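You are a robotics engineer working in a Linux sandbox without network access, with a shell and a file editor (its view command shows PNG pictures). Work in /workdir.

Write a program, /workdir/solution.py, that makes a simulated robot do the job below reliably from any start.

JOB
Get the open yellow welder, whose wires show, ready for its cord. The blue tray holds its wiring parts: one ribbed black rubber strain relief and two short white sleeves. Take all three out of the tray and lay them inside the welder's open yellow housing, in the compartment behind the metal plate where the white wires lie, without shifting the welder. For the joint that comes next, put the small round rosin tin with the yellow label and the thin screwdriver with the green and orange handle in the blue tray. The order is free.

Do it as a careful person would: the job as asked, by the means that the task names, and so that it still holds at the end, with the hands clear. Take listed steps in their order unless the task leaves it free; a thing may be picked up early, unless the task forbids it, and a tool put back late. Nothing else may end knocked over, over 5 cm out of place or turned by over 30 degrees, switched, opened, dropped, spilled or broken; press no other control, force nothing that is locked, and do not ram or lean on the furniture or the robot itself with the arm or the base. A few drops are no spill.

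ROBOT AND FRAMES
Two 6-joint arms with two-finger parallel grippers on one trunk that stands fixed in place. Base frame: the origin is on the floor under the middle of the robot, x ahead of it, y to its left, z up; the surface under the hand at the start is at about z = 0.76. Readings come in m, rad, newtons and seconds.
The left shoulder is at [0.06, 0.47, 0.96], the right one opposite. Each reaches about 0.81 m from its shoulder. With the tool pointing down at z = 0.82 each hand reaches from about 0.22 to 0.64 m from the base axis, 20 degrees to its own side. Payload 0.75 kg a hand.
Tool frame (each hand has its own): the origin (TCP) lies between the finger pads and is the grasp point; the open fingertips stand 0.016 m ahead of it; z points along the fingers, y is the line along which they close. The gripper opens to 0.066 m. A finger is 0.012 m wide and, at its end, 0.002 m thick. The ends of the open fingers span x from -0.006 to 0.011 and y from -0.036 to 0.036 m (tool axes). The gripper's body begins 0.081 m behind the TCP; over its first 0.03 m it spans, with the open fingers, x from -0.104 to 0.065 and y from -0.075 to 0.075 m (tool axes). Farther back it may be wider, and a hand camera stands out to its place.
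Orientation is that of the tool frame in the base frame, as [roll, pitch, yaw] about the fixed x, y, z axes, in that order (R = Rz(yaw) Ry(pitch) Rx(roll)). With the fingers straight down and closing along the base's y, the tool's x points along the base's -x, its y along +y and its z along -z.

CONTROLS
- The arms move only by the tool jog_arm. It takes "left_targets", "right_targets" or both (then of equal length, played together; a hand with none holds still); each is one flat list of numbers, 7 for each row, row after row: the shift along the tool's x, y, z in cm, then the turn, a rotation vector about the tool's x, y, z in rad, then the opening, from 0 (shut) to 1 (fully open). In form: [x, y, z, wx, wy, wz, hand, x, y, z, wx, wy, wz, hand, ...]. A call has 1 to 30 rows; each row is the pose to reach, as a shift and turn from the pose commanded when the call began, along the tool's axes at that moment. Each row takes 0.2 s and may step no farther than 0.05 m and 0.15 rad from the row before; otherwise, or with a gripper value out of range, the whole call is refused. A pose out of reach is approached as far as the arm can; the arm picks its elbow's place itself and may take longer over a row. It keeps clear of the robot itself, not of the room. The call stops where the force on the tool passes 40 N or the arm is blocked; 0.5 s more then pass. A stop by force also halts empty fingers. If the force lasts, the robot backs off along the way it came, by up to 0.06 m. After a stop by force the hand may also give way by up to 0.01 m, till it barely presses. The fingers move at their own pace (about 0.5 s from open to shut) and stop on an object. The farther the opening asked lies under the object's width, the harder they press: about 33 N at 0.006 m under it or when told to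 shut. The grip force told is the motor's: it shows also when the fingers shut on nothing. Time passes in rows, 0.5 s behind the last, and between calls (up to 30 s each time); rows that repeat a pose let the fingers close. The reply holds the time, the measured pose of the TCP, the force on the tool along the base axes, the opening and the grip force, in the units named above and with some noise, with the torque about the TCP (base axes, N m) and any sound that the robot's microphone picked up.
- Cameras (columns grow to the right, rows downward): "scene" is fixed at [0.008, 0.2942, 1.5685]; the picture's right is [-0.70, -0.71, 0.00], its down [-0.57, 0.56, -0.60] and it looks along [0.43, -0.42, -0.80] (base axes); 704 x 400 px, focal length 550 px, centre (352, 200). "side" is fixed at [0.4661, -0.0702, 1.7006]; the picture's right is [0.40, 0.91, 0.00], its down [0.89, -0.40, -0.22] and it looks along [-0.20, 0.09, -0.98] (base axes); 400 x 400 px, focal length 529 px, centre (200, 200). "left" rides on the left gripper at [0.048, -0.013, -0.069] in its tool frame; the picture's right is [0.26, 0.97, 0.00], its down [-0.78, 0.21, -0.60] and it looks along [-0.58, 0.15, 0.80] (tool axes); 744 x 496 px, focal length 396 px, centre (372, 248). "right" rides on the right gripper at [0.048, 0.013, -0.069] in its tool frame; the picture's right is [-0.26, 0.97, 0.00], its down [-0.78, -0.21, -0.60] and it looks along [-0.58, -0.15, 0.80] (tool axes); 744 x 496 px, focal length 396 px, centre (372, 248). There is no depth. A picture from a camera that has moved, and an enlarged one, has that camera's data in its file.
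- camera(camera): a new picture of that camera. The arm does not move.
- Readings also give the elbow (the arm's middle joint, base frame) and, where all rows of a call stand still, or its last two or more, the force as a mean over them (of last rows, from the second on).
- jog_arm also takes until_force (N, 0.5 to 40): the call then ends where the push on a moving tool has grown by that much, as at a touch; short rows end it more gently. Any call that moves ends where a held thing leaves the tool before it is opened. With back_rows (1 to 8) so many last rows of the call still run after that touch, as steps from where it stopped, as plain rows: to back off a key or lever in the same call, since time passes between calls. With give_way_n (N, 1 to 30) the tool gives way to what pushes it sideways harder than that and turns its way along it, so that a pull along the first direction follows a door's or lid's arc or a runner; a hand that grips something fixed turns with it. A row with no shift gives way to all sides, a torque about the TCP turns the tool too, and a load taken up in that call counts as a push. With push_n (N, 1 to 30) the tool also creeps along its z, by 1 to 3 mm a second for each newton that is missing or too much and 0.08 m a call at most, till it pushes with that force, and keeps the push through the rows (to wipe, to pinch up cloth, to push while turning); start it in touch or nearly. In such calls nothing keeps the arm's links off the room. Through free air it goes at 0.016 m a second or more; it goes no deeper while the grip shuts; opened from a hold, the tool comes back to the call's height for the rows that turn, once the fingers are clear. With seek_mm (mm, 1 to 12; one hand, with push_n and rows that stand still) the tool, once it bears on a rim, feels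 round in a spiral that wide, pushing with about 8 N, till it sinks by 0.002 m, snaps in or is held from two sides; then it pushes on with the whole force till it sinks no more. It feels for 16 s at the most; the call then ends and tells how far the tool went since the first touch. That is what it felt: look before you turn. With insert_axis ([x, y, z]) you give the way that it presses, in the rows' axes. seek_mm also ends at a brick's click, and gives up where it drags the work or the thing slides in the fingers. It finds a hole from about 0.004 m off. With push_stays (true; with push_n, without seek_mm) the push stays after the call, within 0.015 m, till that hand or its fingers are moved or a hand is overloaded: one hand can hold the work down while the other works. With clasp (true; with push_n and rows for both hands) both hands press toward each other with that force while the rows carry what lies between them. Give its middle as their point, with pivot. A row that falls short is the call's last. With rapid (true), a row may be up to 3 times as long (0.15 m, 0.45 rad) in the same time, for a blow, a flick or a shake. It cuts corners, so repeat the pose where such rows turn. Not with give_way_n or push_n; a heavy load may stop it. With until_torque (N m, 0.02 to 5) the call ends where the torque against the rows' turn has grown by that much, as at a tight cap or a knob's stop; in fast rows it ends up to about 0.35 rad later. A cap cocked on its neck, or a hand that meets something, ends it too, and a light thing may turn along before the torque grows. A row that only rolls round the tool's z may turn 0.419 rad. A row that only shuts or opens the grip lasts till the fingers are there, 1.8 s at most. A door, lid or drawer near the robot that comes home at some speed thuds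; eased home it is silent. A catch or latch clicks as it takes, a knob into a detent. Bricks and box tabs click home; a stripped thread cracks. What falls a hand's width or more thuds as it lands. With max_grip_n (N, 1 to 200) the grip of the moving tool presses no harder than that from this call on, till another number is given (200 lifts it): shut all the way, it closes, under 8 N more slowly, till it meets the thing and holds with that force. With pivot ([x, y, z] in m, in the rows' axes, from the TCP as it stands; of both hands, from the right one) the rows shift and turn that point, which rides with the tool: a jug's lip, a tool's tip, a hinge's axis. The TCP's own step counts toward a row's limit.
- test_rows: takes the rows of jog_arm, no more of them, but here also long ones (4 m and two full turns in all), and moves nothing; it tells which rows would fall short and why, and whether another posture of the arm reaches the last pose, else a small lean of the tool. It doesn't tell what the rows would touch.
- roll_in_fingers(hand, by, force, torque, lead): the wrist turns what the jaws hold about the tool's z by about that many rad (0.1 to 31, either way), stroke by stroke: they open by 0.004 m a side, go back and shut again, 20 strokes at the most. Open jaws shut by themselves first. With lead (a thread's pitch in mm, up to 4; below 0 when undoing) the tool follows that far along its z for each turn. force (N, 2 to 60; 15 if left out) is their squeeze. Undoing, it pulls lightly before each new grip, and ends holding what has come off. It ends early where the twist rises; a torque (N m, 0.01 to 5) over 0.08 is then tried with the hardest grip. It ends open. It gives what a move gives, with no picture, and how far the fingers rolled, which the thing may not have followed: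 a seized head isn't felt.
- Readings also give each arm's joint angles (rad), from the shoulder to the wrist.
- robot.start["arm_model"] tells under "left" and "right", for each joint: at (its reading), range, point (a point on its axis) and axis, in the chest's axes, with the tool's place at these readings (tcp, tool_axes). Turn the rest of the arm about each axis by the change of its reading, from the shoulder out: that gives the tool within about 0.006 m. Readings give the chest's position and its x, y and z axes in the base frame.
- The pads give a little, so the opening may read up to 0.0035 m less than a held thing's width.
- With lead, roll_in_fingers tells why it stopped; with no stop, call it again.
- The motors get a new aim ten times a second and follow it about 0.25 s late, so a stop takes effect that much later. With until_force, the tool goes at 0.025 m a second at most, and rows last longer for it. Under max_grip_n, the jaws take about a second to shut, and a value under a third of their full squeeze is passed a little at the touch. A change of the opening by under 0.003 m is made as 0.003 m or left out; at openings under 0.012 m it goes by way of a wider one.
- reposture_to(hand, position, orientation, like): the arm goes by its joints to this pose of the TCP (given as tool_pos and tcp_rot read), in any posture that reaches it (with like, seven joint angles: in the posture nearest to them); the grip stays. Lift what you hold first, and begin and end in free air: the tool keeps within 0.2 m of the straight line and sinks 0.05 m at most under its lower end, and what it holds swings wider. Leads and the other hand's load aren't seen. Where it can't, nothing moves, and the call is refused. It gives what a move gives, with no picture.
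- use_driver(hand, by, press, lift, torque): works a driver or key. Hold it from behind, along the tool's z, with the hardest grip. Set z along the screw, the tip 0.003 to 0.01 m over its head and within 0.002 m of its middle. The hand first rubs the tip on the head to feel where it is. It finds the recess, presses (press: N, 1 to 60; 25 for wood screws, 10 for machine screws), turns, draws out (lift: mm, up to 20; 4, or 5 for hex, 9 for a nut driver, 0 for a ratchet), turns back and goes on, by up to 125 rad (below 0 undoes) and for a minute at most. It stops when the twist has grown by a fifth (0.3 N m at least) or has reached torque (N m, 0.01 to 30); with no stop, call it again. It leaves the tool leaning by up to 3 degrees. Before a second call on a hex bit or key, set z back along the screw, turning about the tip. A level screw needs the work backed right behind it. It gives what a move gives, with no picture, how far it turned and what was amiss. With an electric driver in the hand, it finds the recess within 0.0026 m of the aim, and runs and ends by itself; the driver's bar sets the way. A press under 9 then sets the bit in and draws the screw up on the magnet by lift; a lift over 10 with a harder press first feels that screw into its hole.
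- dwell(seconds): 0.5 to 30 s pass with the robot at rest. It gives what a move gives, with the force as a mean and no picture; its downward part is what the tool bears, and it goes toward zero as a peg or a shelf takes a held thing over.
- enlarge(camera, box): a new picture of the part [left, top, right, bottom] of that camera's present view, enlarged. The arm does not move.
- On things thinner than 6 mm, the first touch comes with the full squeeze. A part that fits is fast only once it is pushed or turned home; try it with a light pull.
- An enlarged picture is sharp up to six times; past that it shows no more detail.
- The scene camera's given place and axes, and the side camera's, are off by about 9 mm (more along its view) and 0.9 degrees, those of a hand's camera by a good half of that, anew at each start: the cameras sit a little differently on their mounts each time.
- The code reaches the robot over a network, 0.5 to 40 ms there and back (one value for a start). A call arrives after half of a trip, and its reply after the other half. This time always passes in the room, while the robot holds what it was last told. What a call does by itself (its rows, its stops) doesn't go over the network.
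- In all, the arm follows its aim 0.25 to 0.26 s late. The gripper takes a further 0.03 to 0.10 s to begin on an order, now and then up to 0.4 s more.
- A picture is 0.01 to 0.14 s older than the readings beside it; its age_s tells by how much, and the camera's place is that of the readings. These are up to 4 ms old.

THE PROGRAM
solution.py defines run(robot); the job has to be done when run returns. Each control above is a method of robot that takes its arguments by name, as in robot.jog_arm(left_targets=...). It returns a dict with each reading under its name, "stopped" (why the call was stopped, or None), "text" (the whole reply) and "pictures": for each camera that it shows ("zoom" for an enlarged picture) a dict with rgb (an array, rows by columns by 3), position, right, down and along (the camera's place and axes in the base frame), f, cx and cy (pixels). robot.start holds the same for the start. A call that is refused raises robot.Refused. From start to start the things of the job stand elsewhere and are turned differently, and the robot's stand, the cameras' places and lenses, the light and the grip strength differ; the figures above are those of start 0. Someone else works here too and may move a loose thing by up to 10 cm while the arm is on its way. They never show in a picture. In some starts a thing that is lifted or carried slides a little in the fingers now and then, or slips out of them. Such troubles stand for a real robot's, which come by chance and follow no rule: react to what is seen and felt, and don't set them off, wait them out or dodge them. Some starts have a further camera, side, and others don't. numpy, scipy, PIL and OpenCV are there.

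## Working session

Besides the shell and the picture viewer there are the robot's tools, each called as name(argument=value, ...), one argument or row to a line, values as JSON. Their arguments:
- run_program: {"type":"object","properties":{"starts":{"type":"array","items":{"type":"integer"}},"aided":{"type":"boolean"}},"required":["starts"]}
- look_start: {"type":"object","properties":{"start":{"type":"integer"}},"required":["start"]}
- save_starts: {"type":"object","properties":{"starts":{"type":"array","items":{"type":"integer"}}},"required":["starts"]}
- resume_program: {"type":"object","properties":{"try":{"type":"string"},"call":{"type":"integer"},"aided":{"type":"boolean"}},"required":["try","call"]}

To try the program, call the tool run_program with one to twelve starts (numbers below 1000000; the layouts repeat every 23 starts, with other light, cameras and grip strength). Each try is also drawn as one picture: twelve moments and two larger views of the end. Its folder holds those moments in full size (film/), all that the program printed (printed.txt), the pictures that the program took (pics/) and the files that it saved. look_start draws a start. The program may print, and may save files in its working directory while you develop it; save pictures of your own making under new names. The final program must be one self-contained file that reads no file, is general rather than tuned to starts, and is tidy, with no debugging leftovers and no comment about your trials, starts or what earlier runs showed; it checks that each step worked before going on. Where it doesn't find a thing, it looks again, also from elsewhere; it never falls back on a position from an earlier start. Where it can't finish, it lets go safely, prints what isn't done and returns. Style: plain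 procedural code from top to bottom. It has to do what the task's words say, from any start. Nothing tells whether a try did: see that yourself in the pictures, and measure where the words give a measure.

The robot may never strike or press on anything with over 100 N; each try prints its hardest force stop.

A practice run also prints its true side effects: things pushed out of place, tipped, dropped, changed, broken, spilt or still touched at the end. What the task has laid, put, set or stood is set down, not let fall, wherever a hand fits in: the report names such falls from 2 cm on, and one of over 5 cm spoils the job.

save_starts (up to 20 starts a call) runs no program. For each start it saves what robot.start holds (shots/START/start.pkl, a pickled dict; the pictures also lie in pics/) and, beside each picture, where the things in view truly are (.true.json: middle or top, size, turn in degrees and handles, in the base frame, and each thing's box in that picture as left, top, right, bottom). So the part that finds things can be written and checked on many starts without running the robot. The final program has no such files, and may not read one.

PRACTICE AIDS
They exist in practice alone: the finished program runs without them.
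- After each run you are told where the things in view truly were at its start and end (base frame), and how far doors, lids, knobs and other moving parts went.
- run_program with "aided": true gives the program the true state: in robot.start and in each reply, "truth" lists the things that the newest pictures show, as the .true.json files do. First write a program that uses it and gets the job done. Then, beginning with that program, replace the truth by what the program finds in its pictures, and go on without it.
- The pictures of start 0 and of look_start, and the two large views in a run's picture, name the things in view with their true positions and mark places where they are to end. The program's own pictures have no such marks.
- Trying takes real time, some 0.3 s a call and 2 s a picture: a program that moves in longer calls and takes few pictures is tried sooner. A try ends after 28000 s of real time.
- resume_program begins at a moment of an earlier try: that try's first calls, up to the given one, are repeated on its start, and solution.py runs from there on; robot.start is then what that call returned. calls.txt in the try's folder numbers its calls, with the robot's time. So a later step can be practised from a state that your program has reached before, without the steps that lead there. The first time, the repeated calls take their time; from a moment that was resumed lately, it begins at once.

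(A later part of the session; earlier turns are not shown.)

```bash
cd /workdir && cat build.sh && wc -l src/*.py dev/*.py && cat src/p1_arm.py src/p2_calib.py
```

```text
#!/bin/bash
cd /workdir
if [ "$1" = final ]; then cat src/p1_arm.py src/p2_calib.py src/p3_vision.py src/p4_plan.py src/p5_job.py | grep -v 'DEBUG.update' > solution.py
else cat src/p1_arm.py src/p2_calib.py src/p3_vision.py src/p4_plan.py src/p5_job.py dev/dbg.py dev/trace.py $1 > solution.py; fi
python -c "import ast;ast.parse(open('/workdir/solution.py').read())"
   303 src/p1_arm.py
   212 src/p2_calib.py
   301 src/p3_vision.py
   265 src/p4_plan.py
   252 src/p5_job.py
    24 dev/align.py
    29 dev/align2.py
    24 dev/align3.py
    24 dev/base.py
    37 dev/dbg.py
    18 dev/e1.py
    21 dev/e2.py
    17 dev/e3.py
    18 dev/e4.py
    21 dev/e5.py
    19 dev/e6.py
    48 dev/e7.py
    25 dev/e8.py
    23 dev/e9.py
    11 dev/hist.py
    26 dev/kin.py
    36 dev/lib0.py
    20 dev/lib1.py
    30 dev/load.py
   115 dev/m0.py
     9 dev/mont.py
    17 dev/plot.py
    83 dev/sfm.py
    31 dev/sweep.py
    10 dev/t1.py
    17 dev/t10.py
    17 dev/t11.py
    17 dev/t12.py
    21 dev/t13.py
    14 dev/t14.py
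    14 dev/t15.py
    28 dev/t2.py
    18 dev/t3.py
    11 dev/t4.py
    28 dev/t5.py
    22 dev/t6.py
    37 dev/t7.py
    18 dev/t8.py
    25 dev/t9.py
    46 dev/trace.py
  2402 total
"""Lays the wiring parts in the open welder, then the rosin tin and the screwdriver in the tray.

Lengths are in metres. Both arms first calibrate themselves with their own cameras; after that all
poses are in one frame, in which the table top lies at z = TABLE. A tool pose (p, R) is the point
between the fingertips and the tool's axes.
"""
from functools import partial

import cv2
import numpy as np
from scipy.spatial import cKDTree
from scipy.spatial.transform import Rotation

TABLE = 0.76
JOINTS = [0, 1, 3, 4, 5, 6]             # the readings hold a seventh, unused entry
FULL_GAP = 0.066
TIP = np.array([0.003, 0.0, 0.016])     # between the fingertips, from the TCP
UP = np.array([0.0, 0.0, 1.0])
MAX_STRETCH = 0.95                      # in a straighter arm the joints' friction reads as an overload


# ---------------------------------------------------------------- geometry

def rot(vector):
    return cv2.Rodrigues(np.asarray(vector, float))[0]


def rotvec(matrix):
    return Rotation.from_matrix(matrix).as_rotvec()


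def unit(vector):
    return np.asarray(vector, float) / np.linalg.norm(vector)


def heading(yaw):
    return np.array([np.cos(yaw), np.sin(yaw), 0.0])


def wrap(angle, period=2 * np.pi):
    return (angle + period / 2) % period - period / 2


def pointing_down(yaw=0.0, lean=0.0, roll=0.0):
    """Tool axes with the fingers down. The camera looks toward yaw, and lean swings the tips that way."""
    return Rotation.from_euler('xyz', np.stack(np.broadcast_arrays(roll, np.pi - lean, yaw), -1)).as_matrix()


# ---------------------------------------------------------------- kinematics

def forward(arm, q):
    """Position, axes and Jacobian of the tool at the joint angles q."""
    turn, shift, points, axes = np.eye(3), np.zeros(3), [], []
    for point, axis, angle in zip(arm['points'], arm['axes'], q - arm['at']):
        points.append(turn @ point + shift)
        axes.append(turn @ axis)
        step = rot(axis * angle)
        shift = shift + turn @ (point - step @ point)
        turn = turn @ step
    p, axes = turn @ arm['tip'] + shift, np.array(axes)
    return p, turn @ arm['tool'], np.vstack([np.cross(axes, p - np.array(points)).T, axes.T])


def inverse(arm, p, R, seed):
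    """Joint angles near seed that put the tool at p, R; None if there are none."""
    q = np.array(seed, float)
    for _ in range(30):
        p_now, R_now, J = forward(arm, q)
        error = np.r_[p - p_now, rotvec(R @ R_now.T)]
        if np.abs(error).max() < 2e-6:
            return q
        step = np.linalg.solve(J.T @ J + 1e-6 * np.eye(6), J.T @ error)
        q = np.clip(q + step * min(1.0, 0.4 / np.abs(step).max()), *arm['range'].T)
    return None


def stretch(arm, p, R):
    """How far the wrist is from the shoulder, as a share of the straight arm's length."""
    return np.linalg.norm(p + R @ arm['wrist'] - arm['points'][1], axis=-1) / arm['length']


def posture(arm, p, R):
    """Joint angles for a pose with the elbow up and every joint clear of its limits, or None."""
    shoulder, wrist = arm['points'][1], p + R @ arm['wrist']
    if not 0.4 < stretch(arm, p, R) < MAX_STRETCH:
        return None
    seed = np.array([0.0, 0.6, 1.2, 0.0, 1.3, 0.0])
    bearing = np.arctan2(*(wrist - shoulder)[1::-1])
    seed[0] = bearing * arm['axes'][0, 2]
    _, R_seed, J = forward(arm, seed)
    twist = (R_seed.T @ R)[:2, :2]
    seed[5] = np.arctan2(twist[1, 0] - twist[0, 1], np.trace(twist)) * (J[3:, 5] @ R_seed[:, 2])
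    q = inverse(arm, p, R, seed)
    if q is None or abs(q[3]) > 1.4 or not 0.3 < q[4] < 1.9 or abs(q[5]) > 2.85:
        return None
    return q


def make_arm(start, hand):
    model, picture = start['arm_model'][hand], start['pictures'][hand]
    chest = np.array([0.0, 0.0, start['chest position'][2]])
    points = np.array(model['point'])[JOINTS] + chest
    tool = Rotation.from_matrix(np.array(model['tool_axes']).T).as_matrix()
    tip = np.array(model['tcp']) + chest + tool @ TIP
    p, R = read_pose(start, hand)
    arm = {
        'hand': hand, 'side': 1 if hand == 'left' else -1, 'points': points, 'tip': tip, 'tool': tool,
        'axes': np.array([unit(axis) for axis in np.array(model['axis'])[JOINTS]]),
        'at': np.array(model['at'])[JOINTS], 'range': np.array(model['range'])[JOINTS],
        'wrist': tool.T @ (points[4] - tip),
        'length': np.linalg.norm(points[2] - points[1]) + np.linalg.norm(points[4] - points[2]),
        'eye': R.T @ (picture['position'] - p), 'eye_axes': R.T @ picture_axes(picture),
        'offsets': np.zeros(6), 'mount': np.zeros(6), 'lift': 0.0, 'gap_asked': FULL_GAP,
        # Friction holds a moving joint behind its command by sag + or - slack. Both are tracked.
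        'band': np.array([[0, 2.5], [-13, 19], [2, 8], [0, 3], [-3, 3], [0, 3]]) * 1e-3,
        'band_cov': np.array([np.diag(np.square(s)) for s in
                              [[1.5, 1], [8, 5], [6, 2], [2, 1], [3, 1], [2, 1]]]) * 1e-6,
    }
    take_readings(arm, start)
    arm['command'], arm['in_step'] = arm['motors'].copy(), False
    return arm


def read_pose(reply, hand):
    R = Rotation.from_euler('xyz', reply[hand + '_tcp_rot']).as_matrix()
    return reply[hand + '_tool_pos'] + R @ TIP, R


def picture_axes(picture):
    return Rotation.from_matrix(np.c_[picture['right'], picture['down'], picture['along']]).as_matrix()


def take_readings(arm, reply):
    hand = arm['hand']
    coarse = np.array(reply[hand + '_joint angles'])[JOINTS]
    p, R = read_pose(reply, hand)
    fine = inverse(arm, p + arm['lift'] * UP, R, coarse)
    arm['motors'] = coarse if fine is None else fine
    arm['p'], arm['R'], _ = forward(arm, arm['motors'] + arm['offsets'])
    arm['gap'] = reply[hand + '_finger_gap']


# ---------------------------------------------------------------- motion

def play(robot, arm, commands, **options):
    """Sends joint commands as rows of jog_arm. False if the arm was stopped on the way."""
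    commands = list(commands)
    while commands:
        p0, R0, _ = forward(arm, arm['command'])
        rows, last, p_last, R_last = [], arm['command'], p0, R0
        while commands and len(rows) < 30 * 7:
            for parts in range(1, 50):
                q = last + (commands[0] - last) / parts
                p, R, _ = forward(arm, q)
                if np.linalg.norm(p - p_last) < 0.045 and np.linalg.norm(rotvec(R_last.T @ R)) < 0.14:
                    break
            if parts == 1:
                commands.pop(0)
            shift = R0.T @ (p - R @ TIP - p0) + TIP
            rows += [*(100 * shift), *rotvec(R0.T @ R), np.clip(arm['gap_asked'] / FULL_GAP, 0, 1)]
            last, p_last, R_last = q, p, R
        reply = robot.jog_arm(**{arm['hand'] + '_targets': [float(x) for x in rows]}, **options)
        take_readings(arm, reply)
        if reply['stopped'] or 'out of reach' in reply['text']:
            arm['command'], arm['in_step'] = arm['motors'].copy(), False
            return False
        arm['command'] = last
    return True


def learn_friction(arm, directions, travel):
    """Kalman update of each joint's sag and slack from where it came to rest."""
    drifts, noises = [0.002, 0.015, 0.015, 0.004, 0.004, 0.004], [0.0012, 0.002, 0.003, 0.004, 0.004, 0.004]
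    lags = arm['command'] - arm['motors']
    for band, cov, way, lag, drift, noise in zip(arm['band'], arm['band_cov'], directions, lags, drifts, noises):
        cov[0, 0] += drift ** 2 * (0.005 + min(travel, 0.4) ** 2)
        if way:
            h = np.array([1.0, way])
            gain = cov @ h / (h @ cov @ h + noise ** 2)
            band += gain * np.clip(lag - h @ band, -0.012, 0.012)
            band[1] = max(band[1], 0.001)
            cov -= np.outer(gain, h @ cov)


def follow(robot, arm, path, free):
    """Follows true joint angles, leading each joint by its friction. Only free moves teach the friction."""
    lead, commands, directions = arm['command'] - arm['motors'], [], np.zeros(6)
    for before, after in zip(path, path[1:]):
        turning = np.abs(after - before) > 0.0007
        directions = np.where(turning, np.sign(after - before), directions)
        idle = np.where([0, 1, 1, 0, 0, 0], lead, arm['band'][:, 0])
        needed = np.where(turning, arm['band'][:, 0] + directions * arm['band'][:, 1], idle)
        if np.abs(needed - lead).max() > 0.012 and (not commands or np.abs(after - before).max() < 0.04):
            commands += [before - arm['offsets'] + lead + share * (needed - lead) for share in (0.5, 0.8)]
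        lead = needed
        commands.append(after - arm['offsets'] + lead)
    arrived = play(robot, arm, commands + commands[-1:])
    if arrived and free and arm['in_step']:
        learn_friction(arm, directions * turning, np.abs(path[-1] - path[0]).max())
    return arrived


def joint_path(arm, waypoints, step):
    """True joint angles along straight lines through the waypoints, or None if one is out of reach."""
    path, p0 = [arm['motors'] + arm['offsets']], arm['p']
    for p, R in waypoints:
        q0, q1 = path[-1], posture(arm, p, R)
        if q1 is None:
            q1 = inverse(arm, p, R, q0)
            if q1 is None or q1[2] < 0.45:
                return None
        count = int(max(1, np.ceil(np.linalg.norm(p - p0) / step), np.ceil(np.abs(q1 - q0).max() / 0.11)))
        for share in np.arange(1, count + 1) / count:
            blend = q0 + (q1 - q0) * share
            q = inverse(arm, p0 + (p - p0) * share, forward(arm, blend)[1], blend)
            path.append(blend if q is None or q[2] < 0.45 else q)
        p0 = p
    return path


def move(robot, arm, waypoints, step=0.03, free=True):
    """Moves the tool along straight lines through (p, R) waypoints, going on once after a stop."""
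    path = joint_path(arm, waypoints, step)
    if path is None:
        return False
    if follow(robot, arm, path, free):
        return True
    here = arm['motors'] + arm['offsets']
    nearest = np.argmin(np.linalg.norm(np.array(path) - here, axis=1))
    return follow(robot, arm, [here] + path[min(nearest + 1, len(path) - 1):], free)


def shift(robot, arm, p, step=0.006, free=True):
    """Brings the fingertips to a near point with the three large joints, as the wrist's joints stick and slip."""
    for _ in range(2):
        path, p0 = [arm['motors'] + arm['offsets']], arm['p']
        count = int(np.linalg.norm(p - p0) / step) + 1
        for share in np.arange(1, count + 1) / count:
            q = path[-1].copy()
            for _ in range(3):
                p_now, _, J = forward(arm, q)
                q[:3] += np.linalg.solve(J[:3, :3], p0 + (p - p0) * share - p_now)
            path.append(q)
        if follow(robot, arm, path, free):
            return True
    return False


def home_in(robot, arm, p, drop=0.003, tries=3):
    """Corrects the fingertips' place over p in free air, sinking a little each time so the shoulder keeps its way."""
    for _ in range(tries):
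        if np.linalg.norm((arm['p'] - p)[:2]) < 0.0012:
            break
        shift(robot, arm, np.r_[p[:2], max(p[2], arm['p'][2] - drop)])


def set_gap(robot, arm, gap):
    """Moves the fingers, with the shoulder eased off first so that they do not drag on what they touch."""
    eased = arm['motors'] + arm['band'][:, 0] - [0, 0.6 * arm['band'][1, 1], 0, 0, 0, 0]
    if abs(eased - arm['command'])[1] > 0.01:
        play(robot, arm, [(arm['command'] + eased) / 2, eased])
    arm['gap_asked'] = gap
    play(robot, arm, [arm['command']] * 3)
    if abs(arm['gap'] - gap) > 0.001:
        play(robot, arm, [arm['command']])


def get_in_step(robot, arm):
    """Commands the present posture by its absolute value, as rows are relative and a stop resets their origin."""
    if not arm['in_step']:
        q = arm['motors'] + arm['band'][:, 0]
        p, R, _ = forward(arm, q)
        try:
            take_readings(arm, robot.reposture_to(
                hand=arm['hand'], position=(p - R @ TIP - arm['lift'] * UP).tolist(),
                orientation=Rotation.from_matrix(R).as_euler('xyz').tolist(), like=np.insert(q, 2, 0.0).tolist()))
            arm['command'], arm['in_step'] = q, True
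        except robot.Refused:
            pass


def rise(robot, arm, height):
    """Lifts the tool to at least this height, drawing it toward the shoulder where the reach needs that."""
    if arm['p'][2] < height - 0.002:
        inward = unit((arm['points'][1] - arm['p']) * [1, 1, 0])
        for back in np.arange(0, 0.08, 0.01):
            p = np.r_[arm['p'][:2], height] + back * inward
            if stretch(arm, p, arm['R']) < MAX_STRETCH + 0.005:
                break
        move(robot, arm, [(p, arm['R'])])


def travel(robot, arm, p, R, height=TABLE + 0.085):
    """Goes to a pose by rising to at least this height, crossing over and coming down."""
    rise(robot, arm, height)
    get_in_step(robot, arm)
    return move(robot, arm, [(np.r_[p[:2], height], R)] * int(p[2] < height) + [(p, R)])


def park(robot, arm):
    p = np.array([0.32, 0.33 * arm['side'], 1.0])
    if np.linalg.norm(arm['p'] - p) > 0.03:
        travel(robot, arm, p, pointing_down(-0.4 * arm['side']), TABLE + 0.12)


# ---------------------------------------------------------------- pictures

def eye_pose(arm, q, mount):
    """Place and axes of a hand's camera, and their derivative (turn, shift) by joints and mount."""
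    p, R, J = forward(arm, q)
    place = p + R @ (arm['eye'] + mount[:3])
    by_joints = np.vstack([J[3:], J[:3] + np.cross(J[3:].T, place - p).T])
    by_mount = np.block([[np.zeros((3, 3)), R], [R, np.zeros((3, 3))]])
    return place, R @ rot(mount[3:]) @ arm['eye_axes'], by_joints, by_mount


def finger_points(gap, lengths):
    """Corners of both fingers' sections at these lengths back from the tips: [finger, length, corner, xyz]."""
    back = np.asarray(lengths, float)[:, None]
    wide = np.where([0, 0, 1, 1], 0.0057 + 0.19 * back, -0.0057 - 0.36 * back)
    across = gap / 2 + np.where([0, 1, 1, 0], 0.0026 + 0.47 * np.minimum(back, 0.054), 0.1 * back)
    return np.array([np.stack([wide, side * across, 0 * wide - back], -1) for side in (-1, 1)])


def update_view(view):
    """Sets a hand picture's camera pose and its mask of pixels that the fingers leave free."""
    arm = view['arm']
    q = view['motors'] + arm['offsets']
    view['place'], view['axes'], _, _ = eye_pose(arm, q, arm['mount'])
    view['p'], view['R'], _ = forward(arm, q)
    free = np.full(view['rgb'].shape[:2], 255, np.uint8)
    for finger in finger_points(view['gap'], [0.0, 0.054, 0.066]):
        outline = project(view, view['p'] + finger.reshape(-1, 3) @ view['R'].T)
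        cv2.fillConvexPoly(free, cv2.convexHull(outline.round().astype(np.int32)), 0)
    margin = 9 if arm['mount'].any() else 41
    view['free'] = cv2.erode(free, np.ones((margin, margin), np.uint8))
    return view


def snap(robot, arm):
    picture = robot.camera(camera=arm['hand'])['pictures'][arm['hand']]
    R = picture_axes(picture) @ arm['eye_axes'].T
    motors = inverse(arm, picture['position'] - R @ arm['eye'] + arm['lift'] * UP, R, arm['motors'])
    K = np.array([[picture['f'], 0, picture['cx'] - 0.5], [0, picture['f'], picture['cy'] - 0.5], [0, 0, 1]])
    return update_view({'arm': arm, 'rgb': picture['rgb'], 'K': K, 'gap': arm['gap'],
                        'motors': arm['motors'] if motors is None else motors})


def project(view, points):
    seen = (np.asarray(points) - view['place']) @ view['axes'] @ view['K'].T
    return seen[..., :2] / np.maximum(seen[..., 2:], 1e-3)


def unproject(view, pixels, z):
    """Where the rays through these pixels meet the level z."""
    pixels = np.asarray(pixels, float)
    rays = np.concatenate([pixels, np.ones_like(pixels[..., :1])], -1) @ (view['axes'] @ np.linalg.inv(view['K'])).T
    return view['place'] + rays * (z - view['place'][2]) / np.minimum(rays[..., 2:], -1e-3)


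def from_above(view, image, corner, cell, shape, z):
    """The image as a map of the level z, with rows along x and columns along y, and its mask of seen cells."""
    origin = np.r_[corner[:2], z] - view['place']
    H = view['K'] @ view['axes'].T @ np.c_[[0, cell, 0], [cell, 0, 0], origin]
    flags = cv2.WARP_INVERSE_MAP
    seen = cv2.warpPerspective(view['free'], H, shape[::-1], flags=flags | cv2.INTER_NEAREST) > 0
    seen &= H[2, 0] * np.arange(shape[1]) + H[2, 1] * np.arange(shape[0])[:, None] + H[2, 2] > 0.02
    return cv2.warpPerspective(image, H, shape[::-1], flags=flags | cv2.INTER_LINEAR), seen


def viewing_pose(arm, target, distance, yaw, outward=0.0, sideways=0.0):
    """Tool pose that shows the target ahead of the fingers, leaning outward as far as the reach needs."""
    sight = arm['eye_axes'] @ unit([0.0, -0.3, 1.0])
    away = unit((target - arm['points'][1]) * [1, 1, 0])
    for lean in np.arange(outward, 0.9, 0.09):
        R = rot(np.cross(away, UP) * lean + away * sideways) @ pointing_down(yaw)
        p = target - R @ (arm['eye'] + distance * sight)
        if posture(arm, p, R) is not None:
            return p, R
    return None


# ---------------------------------------------------------------- self-calibration

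def table_features(view):
    """SIFT features of the picture as seen from above: places on the table, pixels, descriptors."""
    cell, z = 0.0007, TABLE + 0.01
    corner = unproject(view, [view['K'][0, 2], 170], z)[:2] - 0.315
    grey = cv2.GaussianBlur(cv2.cvtColor(view['rgb'], cv2.COLOR_RGB2GRAY).astype(np.float32), (0, 0), 0.7)
    above, seen = from_above(view, 255 * (grey / 255) ** 0.65, corner, cell, (900, 900), z)
    above, sift = above.astype(np.uint8), cv2.SIFT_create(nfeatures=2500, contrastThreshold=0.01)
    found = sift.detect(above, cv2.erode(seen.astype(np.uint8), np.ones((13, 13), np.uint8)))
    spots = list({spot.pt: spot for spot in found if spot.size < 14}.values())
    for spot in spots:
        spot.angle = 0
    spots, descriptors = sift.compute(above, spots)
    places = np.array([[*(corner + cell * np.array(spot.pt[::-1])), z] for spot in spots]).reshape(-1, 3)
    return places, project(view, places), descriptors


def feature_tracks(views):
    """Features that several pictures share, as arrays: picture number, point number, pixel."""
    features = [table_features(view) for view in views]
    parent = {}

    def root(key):
        while parent.setdefault(key, key) != key:
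            key = parent[key]
        return key

    for i, (places_i, pixels_i, looks_i) in enumerate(features):
        for j, (places_j, pixels_j, looks_j) in enumerate(features[:i]):
            if min(len(places_i), len(places_j)) < 20:
                continue
            near = np.abs(places_i[:, None, 0] - places_j[:, 0]) < 0.06
            near &= np.abs(places_i[:, None, 1] - places_j[:, 1]) < 0.06
            pairs = cv2.BFMatcher().knnMatch(looks_i, looks_j, 2, mask=near.astype(np.uint8))
            pairs = np.array([(m[0].queryIdx, m[0].trainIdx) for m in pairs
                              if len(m) == 2 and m[0].distance < 0.75 * m[1].distance])
            if len(pairs) < 15:
                continue
            _, agree = cv2.findEssentialMat(pixels_i[pairs[:, 0]], pixels_j[pairs[:, 1]], views[i]['K'],
                                            cv2.RANSAC, 0.999, 1.2)
            if agree is not None and agree.sum() >= 12:
                for a, b in pairs[agree[:, 0] > 0]:
                    parent[root((i, a))] = root((j, b))
    groups = {}
    for key in list(parent):
        groups.setdefault(root(key), []).append(key)
    tracks = [group for group in groups.values() if len({i for i, _ in group}) == len(group)]
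    sightings = [(i, n, *features[i][1][k]) for n, track in enumerate(tracks) for i, k in track]
    sightings = np.array(sightings).reshape(-1, 4)
    return sightings[:, 0].astype(int), sightings[:, 1].astype(int), sightings[:, 2:]


def sum_by(index, values, count):
    total = np.zeros((count,) + values.shape[1:])
    np.add.at(total, index, values)
    return total


def calibrate(arms, views):
    """Bundle adjustment of both arms' joint offsets and camera mounts. True if it rests on enough points."""
    which, point, pixels = feature_tracks(views)
    if len(which) < 100:
        return False
    n, count = len(views), point.max() + 1
    places = np.array([unproject(views[i], pixel, TABLE + 0.01) for i, pixel in zip(which, pixels)])
    X = sum_by(point, places, count) / np.bincount(point)[:, None]
    K = np.array([view['K'] for view in views])[which]
    # Unknowns: offsets and mount of each arm, the table's height, each picture's rounding of the joints.
    spread = np.r_[np.tile([0.01, 0.015, 0.015, 0.04, 0.04, 0.08] + [0.004] * 3 + [0.007] * 3, 2),
                   0.002, [0.0005] * 6 * n]
    x = np.zeros(len(spread))
    for round_ in range(36):
        G, eyes, axes = np.zeros((n, 6, len(x))), np.zeros((n, 3)), np.zeros((n, 3, 3))
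        for i, view in enumerate(views):
            a, own = 12 * (view['arm'] is arms[1]), slice(25 + 6 * i, 31 + 6 * i)
            eyes[i], axes[i], by_joints, by_mount = eye_pose(view['arm'], view['motors'] + x[a:a + 6] + x[own],
                                                             x[a + 6:a + 12])
            G[i, :, a:a + 6], G[i, :, a + 6:a + 12], G[i, :, own], G[i, 5, 24] = by_joints, by_mount, by_joints, 1
        rays = X[point] - eyes[which] - x[24] * UP
        P = np.einsum('nij,nkj->nik', K, axes[which])
        seen = np.einsum('nij,nj->ni', P, rays)
        miss = seen[:, :2] / seen[:, 2:] - pixels
        by_point = (P[:, :2] - (miss + pixels)[:, :, None] * P[:, 2:]) / seen[:, 2:, None]
        by_eye = np.concatenate([np.cross(by_point, rays[:, None]), -by_point], 2)
        weight = 4 / (1 + (miss ** 2).sum(1) / max(0.6, 25 * 0.75 ** round_) ** 2)
        H_point = sum_by(point, np.einsum('n,nai,naj->nij', weight, by_point, by_point), count) + 1e3 * np.eye(3)
        g_point = sum_by(point, np.einsum('n,nai,na->ni', weight, by_point, miss), count)
        if round_ >= 12:
            # Most points lie on the table top: those close to it are drawn onto it.
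            height, width = X[:, 2] - TABLE, max(0.001, 0.006 * 0.85 ** (round_ - 12))
            pull = 1 / width ** 2 / (1 + (height / width) ** 2) ** 2
            H_point[:, 2, 2] += pull
            g_point[:, 2] += pull * height
        H_eye = sum_by(which, np.einsum('n,nai,naj->nij', weight, by_eye, by_eye), n)
        g_eye = sum_by(which, np.einsum('n,nai,na->ni', weight, by_eye, miss), n).ravel()
        cross = np.zeros((count, n, 6, 3))
        cross[point, which] = np.einsum('n,nai,naj->nij', weight, by_eye, by_point)
        cross, inverted = cross.reshape(count, 6 * n, 3), np.linalg.inv(H_point)
        reduced = -np.tensordot(cross @ inverted, cross, ([0, 2], [0, 2]))
        for i in range(n):
            reduced[6 * i:6 * i + 6, 6 * i:6 * i + 6] += H_eye[i]
        G = G.reshape(6 * n, -1)
        gradient = G.T @ (g_eye - np.einsum('pij,pj->i', cross @ inverted, g_point)) + x / spread ** 2
        change = -np.linalg.solve(G.T @ reduced @ G + np.diag(spread ** -2.0), gradient)
        X -= np.einsum('pij,pj->pi', inverted, g_point + np.einsum('pij,i->pj', cross, G @ change))
        x += change
    for a, arm in zip((0, 12), arms):
        arm['offsets'], arm['mount'] = x[a:a + 6].copy(), x[a + 6:a + 12].copy()
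        arm['points'], arm['tip'] = arm['points'] + x[24] * UP, arm['tip'] + x[24] * UP
        arm['lift'] += x[24]
        arm['p'], arm['R'], _ = forward(arm, arm['motors'] + arm['offsets'])
    for view in views:
        update_view(view)
    good = np.bincount(which, np.linalg.norm(miss, axis=1) < 1.2, minlength=n)
    DEBUG.update(x=x, good=good, X=X, miss=miss, cov=np.linalg.inv(G.T @ reduced @ G + np.diag(spread ** -2.0)))
    return all(sum(g >= 15 for g, view in zip(good, views) if view['arm'] is arm) >= 5 for arm in arms)


def survey(robot, arm, turn=0.0):
    """Pictures of the table from many wrist postures, for the calibration and for finding the things."""
    views = []
    for x, y, distance, yaw, outward, sideways in [
            (0.42, 0.22, 0.36, 55, -15, 0), (0.44, 0.12, 0.25, 30, 10, 22), (0.42, 0.05, 0.36, -10, -10, -10),
            (0.46, 0.07, 0.22, -25, 25, -5), (0.41, 0.10, 0.22, -60, -12, 15), (0.46, 0.00, 0.30, -85, 5, -22),
            (0.43, 0.07, 0.23, -120, 20, 15), (0.44, 0.16, 0.33, -150, -15, 0)]:
        side = arm['side']
        pose = viewing_pose(arm, np.array([x, side * y, TABLE]), distance, side * np.radians(yaw) + turn,
                            np.radians(outward), side * np.radians(sideways))
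        if pose is not None and move(robot, arm, [pose], step=0.04):
            views.append(snap(robot, arm))
    park(robot, arm)
    return views
```

```bash
cd /workdir && cat src/p3_vision.py
```

```text
# ---------------------------------------------------------------- shapes of the things

def block(x0, x1, y0, y1, z0, z1):
    return np.array([[x, y, z] for x in (x0, x1) for y in (y0, y1) for z in (z0, z1)])


def rod(*sections):
    """Outline points of a round body along x, from (x, radius) sections."""
    angles = np.arange(12) * np.pi / 6
    return np.array([[x, radius * np.cos(a), radius * np.sin(a)] for x, radius in sections for a in angles])


def disc(*sections):
    """Outline points of an upright round body, from (z, radius) sections."""
    angles = np.arange(32) * np.pi / 16
    return np.array([[radius * np.cos(a), radius * np.sin(a), z] for z, radius in sections for a in angles])


def slab(half_x, half_y, radius, z):
    """Outline points of a level rectangle with round corners."""
    return np.array([[sx * (half_x - radius + radius * np.cos(a)), sy * (half_y - radius + radius * np.sin(a)), z]
                     for sx in (-1, 1) for sy in (-1, 1) for a in np.linspace(0, np.pi / 2, 4)])


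def tilted(points):
    """Welder points, given from the plane of its rim, which rises toward the handle's end."""
    return np.asarray(points, float) @ rot([-0.12, 0, 0]).T + [0, 0, 0.0295]


# Each shape is a list of convex pieces with their colour. The welder's origin lies under the middle of
# its compartment, with y toward the metal plate; its foot points along -x. The tray is long along x.
# The round things have their origin on their axis, 'rest' above what they lie on.
SHAPES = {
    'tray': {'needs': 0.5, 'period': np.pi, 'level': 0.018, 'cell': 0.002, 'rest': 0.0, 'pieces': [
        ('blue', np.vstack([slab(0.0655, 0.0455, 0.01, 0.025), slab(0.0645, 0.044, 0.008, 0.0)]))]},
    'welder': {'needs': 0.42, 'period': 2 * np.pi, 'level': 0.028, 'cell': 0.002, 'rest': 0.0, 'pieces': [
        ('yellow', tilted(np.vstack([slab(0.0595, 0.0232, 0.004, 0.0), slab(0.056, 0.022, 0.004, -0.016)]) - [0.029, 0, 0])),
        ('yellow', tilted(block(-0.0255, 0.0305, -0.0228, 0.025, -0.025, -0.002))),
        ('yellow', tilted([[0.017 * np.cos(a), y, -0.016 * np.sin(a)]
                           for y in (-0.122, -0.02) for a in np.linspace(0, np.pi, 7)]))], 'ignored': [
        tilted(block(-0.033, 0.033, 0.0235, 0.07, -0.02, 0.027)), tilted(block(-0.07, 0.018, -0.01, 0.01, 0.0, 0.0))]},
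    'tin': {'needs': 0.55, 'period': 0.0, 'level': 0.021, 'cell': 0.002, 'rest': 0.0, 'pieces': [
        ('pale', disc((0.006, 0.028), (0.015, 0.032), (0.023, 0.0323)))]},
    'screwdriver': {'needs': 0.45, 'period': 2 * np.pi, 'level': 0.0, 'cell': 0.001, 'rest': 0.007, 'pieces': [
        ('green', rod((-0.066, 0.006), (-0.058, 0.0078), (-0.04, 0.0075), (-0.025, 0.0055))),
        ('orange', rod((-0.024, 0.0055), (-0.005, 0.004))),
        ('pale', rod((-0.004, 0.002), (0.069, 0.0018)))]},
    'sleeve': {'needs': 0.45, 'period': np.pi, 'level': 0.0, 'cell': 0.0007, 'rest': 0.0025, 'pieces': [
        ('white', rod((-0.0125, 0.0025), (0.0125, 0.0025)))]},
    'strain relief': {'needs': 0.45, 'period': 2 * np.pi, 'level': 0.0, 'cell': 0.001, 'rest': 0.0075, 'pieces': [
        ('black', rod((-0.022, 0.0032), (0.002, 0.006), (0.007, 0.006))), ('black', rod((0.006, 0.0075), (0.009, 0.0075))),
        ('black', rod((0.009, 0.0038), (0.022, 0.0036)))]},
}
PARTS = {'sleeve': 2, 'strain relief': 1}
TRAY_FLOOR, TRAY_INSIDE = 0.0038, np.array([0.0615, 0.0415])
WORK_AREA = np.array([[0.2, -0.48], [0.62, 0.48]])


def thing_at(kind, p, yaw):
    return {'kind': kind, 'p': np.array(p, float), 'yaw': yaw}


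def to_world(thing, points):
    return thing['p'] + np.asarray(points) @ rot([0, 0, thing['yaw']]).T


def to_local(thing, points):
    return (np.asarray(points) - thing['p']) @ rot([0, 0, thing['yaw']])


# ---------------------------------------------------------------- finding the things

def ramp(values, low, high):
    return np.clip((values - low) / (high - low), 0, 1)


def colour_cast(views):
    """A camera's colour cast, from the dark grey mat."""
    pixels = np.vstack([view['rgb'][view['free'] > 0][::7] for view in views]).astype(float) + 1
    bright = pixels.mean(1)
    mat = (np.ptp(pixels, axis=1) < 0.35 * bright) & (bright < np.median(bright))
    cast = pixels[mat].mean(0)
    return (cast / cast.mean() / [0.98, 0.98, 1.04]).astype(np.float32)


def colour(view, name):
    """How well each pixel fits a colour, from -1 to 1, and 0 on the fingers."""
    if 'colours' not in view:
        rgb = cv2.GaussianBlur(view['rgb'].astype(np.float32), (0, 0), 0.7)
        clipped = ramp(rgb.min(2), 215, 245)[..., None]
        r, g, b = np.moveaxis(rgb / (view['arm']['cast'] * (1 - clipped) + clipped), 2, 0)
        top, low = np.maximum(np.maximum(r, g), b) + 8, np.minimum(np.minimum(r, g), b)
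        mat = min(np.percentile(low[view['free'] > 0], 25), 70) + 6
        blue = ramp((b - r) / top, 0.11, 0.21) * ramp((b - g) / top, -0.02, 0.04)
        yellow = ramp((np.minimum(r, g) - b) / top, 0.15, 0.29) * ramp(g / r.clip(1), 0.6, 0.72) * ramp(top / mat, 1.6, 2.1)
        yellow = np.maximum(yellow, ramp(rgb[..., :2].min(2), 190, 220) * ramp(rgb[..., 0] - rgb[..., 2], -14, -4))
        neutral = (1 - ramp((b - r) / top, 0.07, 0.17)) * (1 - ramp((r - b) / top, 0.17, 0.31))
        # The black rubber differs from the black mat by its glints and edges.
        without_glints = cv2.morphologyEx(low, cv2.MORPH_OPEN, np.ones((5, 5)))
        edges = cv2.morphologyEx(cv2.GaussianBlur(g, (0, 0), 0.8), cv2.MORPH_GRADIENT, np.ones((3, 3)))
        edges = cv2.morphologyEx(edges, cv2.MORPH_CLOSE, np.ones((7, 7)))
        rough = ramp(edges - np.percentile(edges[view['free'] > 0], 25), 2.5, 6.5)
        shares = {
            'blue': blue, 'yellow': yellow, 'white': neutral * ramp(low, 90, 130),
            'black': (1 - ramp(b - r, 24, 44)) * (1 - ramp(r - b, 40, 75)) * (1 - ramp(without_glints, 120, 170)) * rough,
            'pale': (1 - blue) * ramp(top / mat, 1.7, 2.3) * (1 - ramp((r - b) / top, 0.3, 0.45)),
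            'green': ramp((g - r) / top, 0.12, 0.24) * ramp((g - b) / top, -0.02, 0.05),
            'orange': ramp((r - b) / top, 0.2, 0.35) * ramp((r - g) / top, 0.06, 0.16)}
        view['colours'] = {key: np.where(view['free'] > 0, 2 * share - 1, 0).astype(np.float32)
                           for key, share in shares.items()}
    return view['colours'][name]


def paint(shape, outlines):
    """Mask of the union of the convex hulls of these sets of pixels."""
    mask = np.zeros(shape, np.uint8)
    for outline in outlines:
        cv2.fillConvexPoly(mask, cv2.convexHull((outline * 16).round().astype(np.int32)), 1, shift=4)
    return mask


def candidates(kind, views, z, low, high, allowed):
    """The allowed poses between the corners low and high at which the views, seen from above, best show a shape."""
    shape = SHAPES[kind]
    cell, pieces = shape['cell'], shape['pieces']
    radius = int(max(np.linalg.norm(points[:, :2], axis=1).max() for _, points in pieces) / cell) + 6
    corner, size = low - radius * cell, tuple(((high - low) / cell).astype(int) + 2 * radius)
    maps = {}
    for name in {name for name, _ in pieces}:
        seen = [from_above(view, colour(view, name), corner, cell, size, z + shape['level']) for view in views]
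        maps[name] = sum(image * mask for image, mask in seen) / np.maximum(sum(mask for _, mask in seen), 1)
    best, yaws = np.full(size, -9.0, np.float32), np.zeros(size)
    for yaw in np.arange(0, max(shape['period'], 0.01), min(0.26, 6.0 / radius)):
        score = 0
        for name, image in maps.items():
            inside = paint((2 * radius + 1,) * 2, [(points @ rot([0, 0, yaw]).T)[:, 1::-1] / cell + radius
                                                   for own, points in pieces if own == name])
            around = cv2.dilate(inside, np.ones((11, 11))) - cv2.dilate(inside, np.ones((3, 3)))
            template = (inside / inside.sum() - around / around.sum()) / 2 / len(maps)
            score = score + cv2.filter2D(image.astype(np.float32), -1, template, borderType=cv2.BORDER_CONSTANT)
        yaws[score > best] = yaw
        best = np.maximum(best, score)
    best, yaws, found = best[radius:-radius, radius:-radius].copy(), yaws[radius:-radius, radius:-radius], []
    rows, columns = np.indices(best.shape) * cell
    best[~allowed(np.stack([low[0] + rows, low[1] + columns, z + 0 * rows], -1))] = -9
    while len(found) < (5 if kind in PARTS else 2) and best.max() > 0.3:
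        i, j = np.unravel_index(best.argmax(), best.shape)
        found.append(thing_at(kind, [*(low + cell * np.array([i, j])), z], yaws[i, j]))
        for along in np.linspace(-0.7, 0.7, 9) * radius:
            centre = np.array([i, j]) + along * heading(yaws[i, j])[:2]
            cv2.circle(best, centre[::-1].astype(int).tolist(), radius // 4, -9, -1)
    return found


def outlines(thing, view):
    """The thing's silhouette in a picture: a part of the picture, and a mask in it for each colour."""
    shape = SHAPES[thing['kind']]
    pieces = [(name, project(view, to_world(thing, points)).clip(-2000, 2000)) for name, points in shape['pieces']]
    pixels, size = np.vstack([pixels for _, pixels in pieces]), np.array(view['free'].shape[::-1])
    low = np.clip(pixels.min(0) - 14, 0, size - 2).astype(int)
    high = np.clip(pixels.max(0) + 15, low + 1, size).astype(int)
    ignored = paint((high - low)[::-1], [project(view, to_world(thing, points)).clip(-2000, 2000) - low
                                         for points in shape.get('ignored', [])])
    masks = {name: paint(ignored.shape, [pixels - low for own, pixels in pieces if own == name]) & ~ignored
             for name in {name for name, _ in pieces}}
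    return (slice(low[1], high[1]), slice(low[0], high[0])), masks


def overlap(thing, views):
    return sum(float(np.vdot(colour(view, name)[part], mask)) for view in views
               for part, masks in [outlines(thing, view)] for name, mask in masks.items())


def fit(thing, views):
    """The pose near a guess at which the shape covers its colours best."""
    kind, shape = thing['kind'], SHAPES[thing['kind']]
    radius = max(np.linalg.norm(points[:, :2], axis=1).max() for _, points in shape['pieces'])
    ways = np.diag([1.0, 1.0, 1.0, 1.5 / radius])[[0, 1, 3] if shape['period'] else [0, 1]]
    pose, step, best = np.r_[thing['p'], thing['yaw']], 2 * shape['cell'], overlap(thing, views)
    while step > 0.00015:
        trials = pose + step * np.vstack([ways, -ways])
        scores = [overlap(thing_at(kind, trial[:3], trial[3]), views) for trial in trials]
        if max(scores) > best:
            pose, best = trials[np.argmax(scores)], max(scores)
        else:
            step /= 2
    return rate(thing_at(kind, pose[:3], wrap(pose[3])), views)


def rate(thing, views):
    """Adds how much better a thing's colours fit inside its outline than around it, and the most of it in view."""
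    corners = np.vstack([points for _, points in SHAPES[thing['kind']]['pieces']])
    inner, sums = to_world(thing, (corners + corners[:, None]).reshape(-1, 3) / 2), np.zeros(4)
    thing['seen'] = 0.0
    for view in views:
        part, masks = outlines(thing, view)
        free = view['free'][part] > 0
        for name, mask in masks.items():
            around = (cv2.dilate(mask, np.ones((21, 21))) - cv2.dilate(mask, np.ones((7, 7)))) * free
            share = (colour(view, name)[part] + 1) / 2
            sums += np.vdot(share, mask * free), (mask * free).sum(), np.vdot(share, around), around.sum()
        columns, rows = np.clip(project(view, inner), -1, view['free'].shape[::-1]).astype(int).T + 1
        thing['seen'] = max(thing['seen'], np.mean(np.pad(view['free'], 1)[rows, columns] > 0))
    thing['match'] = sums[0] / max(sums[1], 1) - sums[2] / max(sums[3], 1)
    return thing


def is_seen(thing):
    return thing['match'] > SHAPES[thing['kind']]['needs'] and thing['seen'] > 0.6


def in_tray(world, points, margin=0.0):
    return (np.abs(to_local(world['tray'], points)[..., :2]) < TRAY_INSIDE - margin).all(-1)


def in_housing(world, points):
    x, y, _ = np.moveaxis(to_local(world['welder'], points), -1, 0)
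    return (np.abs(x + 0.029) < 0.058) & (np.abs(y) < 0.0215)


def in_compartment(world, point):
    return in_housing(world, point) and to_local(world['welder'], point)[0] > -0.021


def support(world, points):
    """Height of the table, or of the floor or rim of the tray or the housing, under these points."""
    height = np.full(np.shape(points)[:-1], TABLE)
    if 'tray' in world:
        height = np.where(in_tray(world, points, -0.0035), TABLE + 0.025, height)
        height = np.where(in_tray(world, points), TABLE + TRAY_FLOOR, height)
    if 'welder' in world:
        x, y, _ = np.moveaxis(to_local(world['welder'], points), -1, 0)
        floor = TABLE + np.where(x < -0.025, 0.0145, 0.0097) - 0.12 * y
        height = np.where(in_housing(world, points), floor, height)
    return height


def on_free_table(world, points):
    """True where the points lie beside the large things."""
    x, y, _ = np.moveaxis(to_local(world['welder'], points), -1, 0)
    covered = (np.abs(x) < np.where(y > 0, 0.037, 0.018)) & (np.abs(y - 0.028) < 0.152)
    covered |= (np.abs(x + 0.029) < 0.061) & (np.abs(y) < 0.025) | in_tray(world, points, -0.005)
    near, _ = cKDTree(balls_of([world[kind] for kind in ('tin', 'screwdriver') if kind in world])[:, :2]).query(points[..., :2])
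    return ~covered & (near > 0.009)


def in_work_area(world, points):
    return ((points[..., :2] > WORK_AREA[0]) & (points[..., :2] < WORK_AREA[1])).all(-1)


def find(kind, views, world, centre, span, allowed=in_work_area):
    """The things of a kind that the views show at allowed places within span of the centre, the best match first."""
    shape, found = SHAPES[kind], []
    low, high = np.maximum(centre[:2] - span, WORK_AREA[0]), np.minimum(centre[:2] + span, WORK_AREA[1])
    for guess in candidates(kind, views, centre[2] + shape['rest'], low, high, partial(allowed, world)):
        if kind in PARTS:
            guess['p'][2] = support(world, guess['p']) + shape['rest']
        thing = fit(guess, views)
        if shape['period'] > np.pi:
            thing = max(thing, fit(dict(thing, yaw=thing['yaw'] + np.pi), views), key=lambda way: way['match'])
        if is_seen(thing) and allowed(world, thing['p']):
            found.append(thing)
    found.sort(key=lambda thing: -thing['match'])
    apart = 0.004 if kind == 'sleeve' else 0.03
    return [thing for i, thing in enumerate(found)
            if all(np.linalg.norm(thing['p'] - other['p']) > apart for other in found[:i])]


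def parts_in_tray(views, world):
    return [part for kind in PARTS for part in find(kind, views, world, world['tray']['p'] + TRAY_FLOOR * UP, 0.075, in_tray)]


def parts_in_housing(views, world):
    """The wiring parts in the welder's foot and compartment, as far as they can be told from its wires."""
    welder = world['welder']
    parts = [part for kind in PARTS for part in find(kind, views, world, to_world(welder, [-0.029, 0, 0.013]), 0.065, in_housing)]
    return [part for part in parts if stands_out(part, views)
            and (to_local(welder, part['p'])[0] < -0.009 or abs(np.sin(part['yaw'] - welder['yaw'])) < 0.7)]


def parts_on_table(views, world, kind, centre):
    parts = find(kind, views, world, np.r_[centre[:2], TABLE], 0.13, on_free_table)
    return [part for part in parts if stands_out(part, views) and on_mat(part, views)]


def stands_out(part, views):
    """False for what is rather a piece of a long edge or stripe."""
    length = np.ptp(BALLS[part['kind']][:, 0]) + 0.006
    beyond = [rate(dict(part, p=to_world(part, [way * length, 0, 0])), views) for way in (-1, 1)]
    return max(thing['match'] for thing in beyond) < 0.6 * part['match']


def on_mat(part, views):
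    """False for what lies at or beyond the dark mat's edge, where the surroundings are pale."""
    ring, pale = to_world(part, disc((0.0, 0.03))), []
    for view in views:
        columns, rows = np.clip(project(view, ring), -1, view['free'].shape[::-1]).astype(int).T + 1
        pale.extend(np.pad(colour(view, 'pale'), 1)[rows, columns])
    return np.sum(np.greater(pale, 0)) < 0.25 * np.count_nonzero(pale)
```

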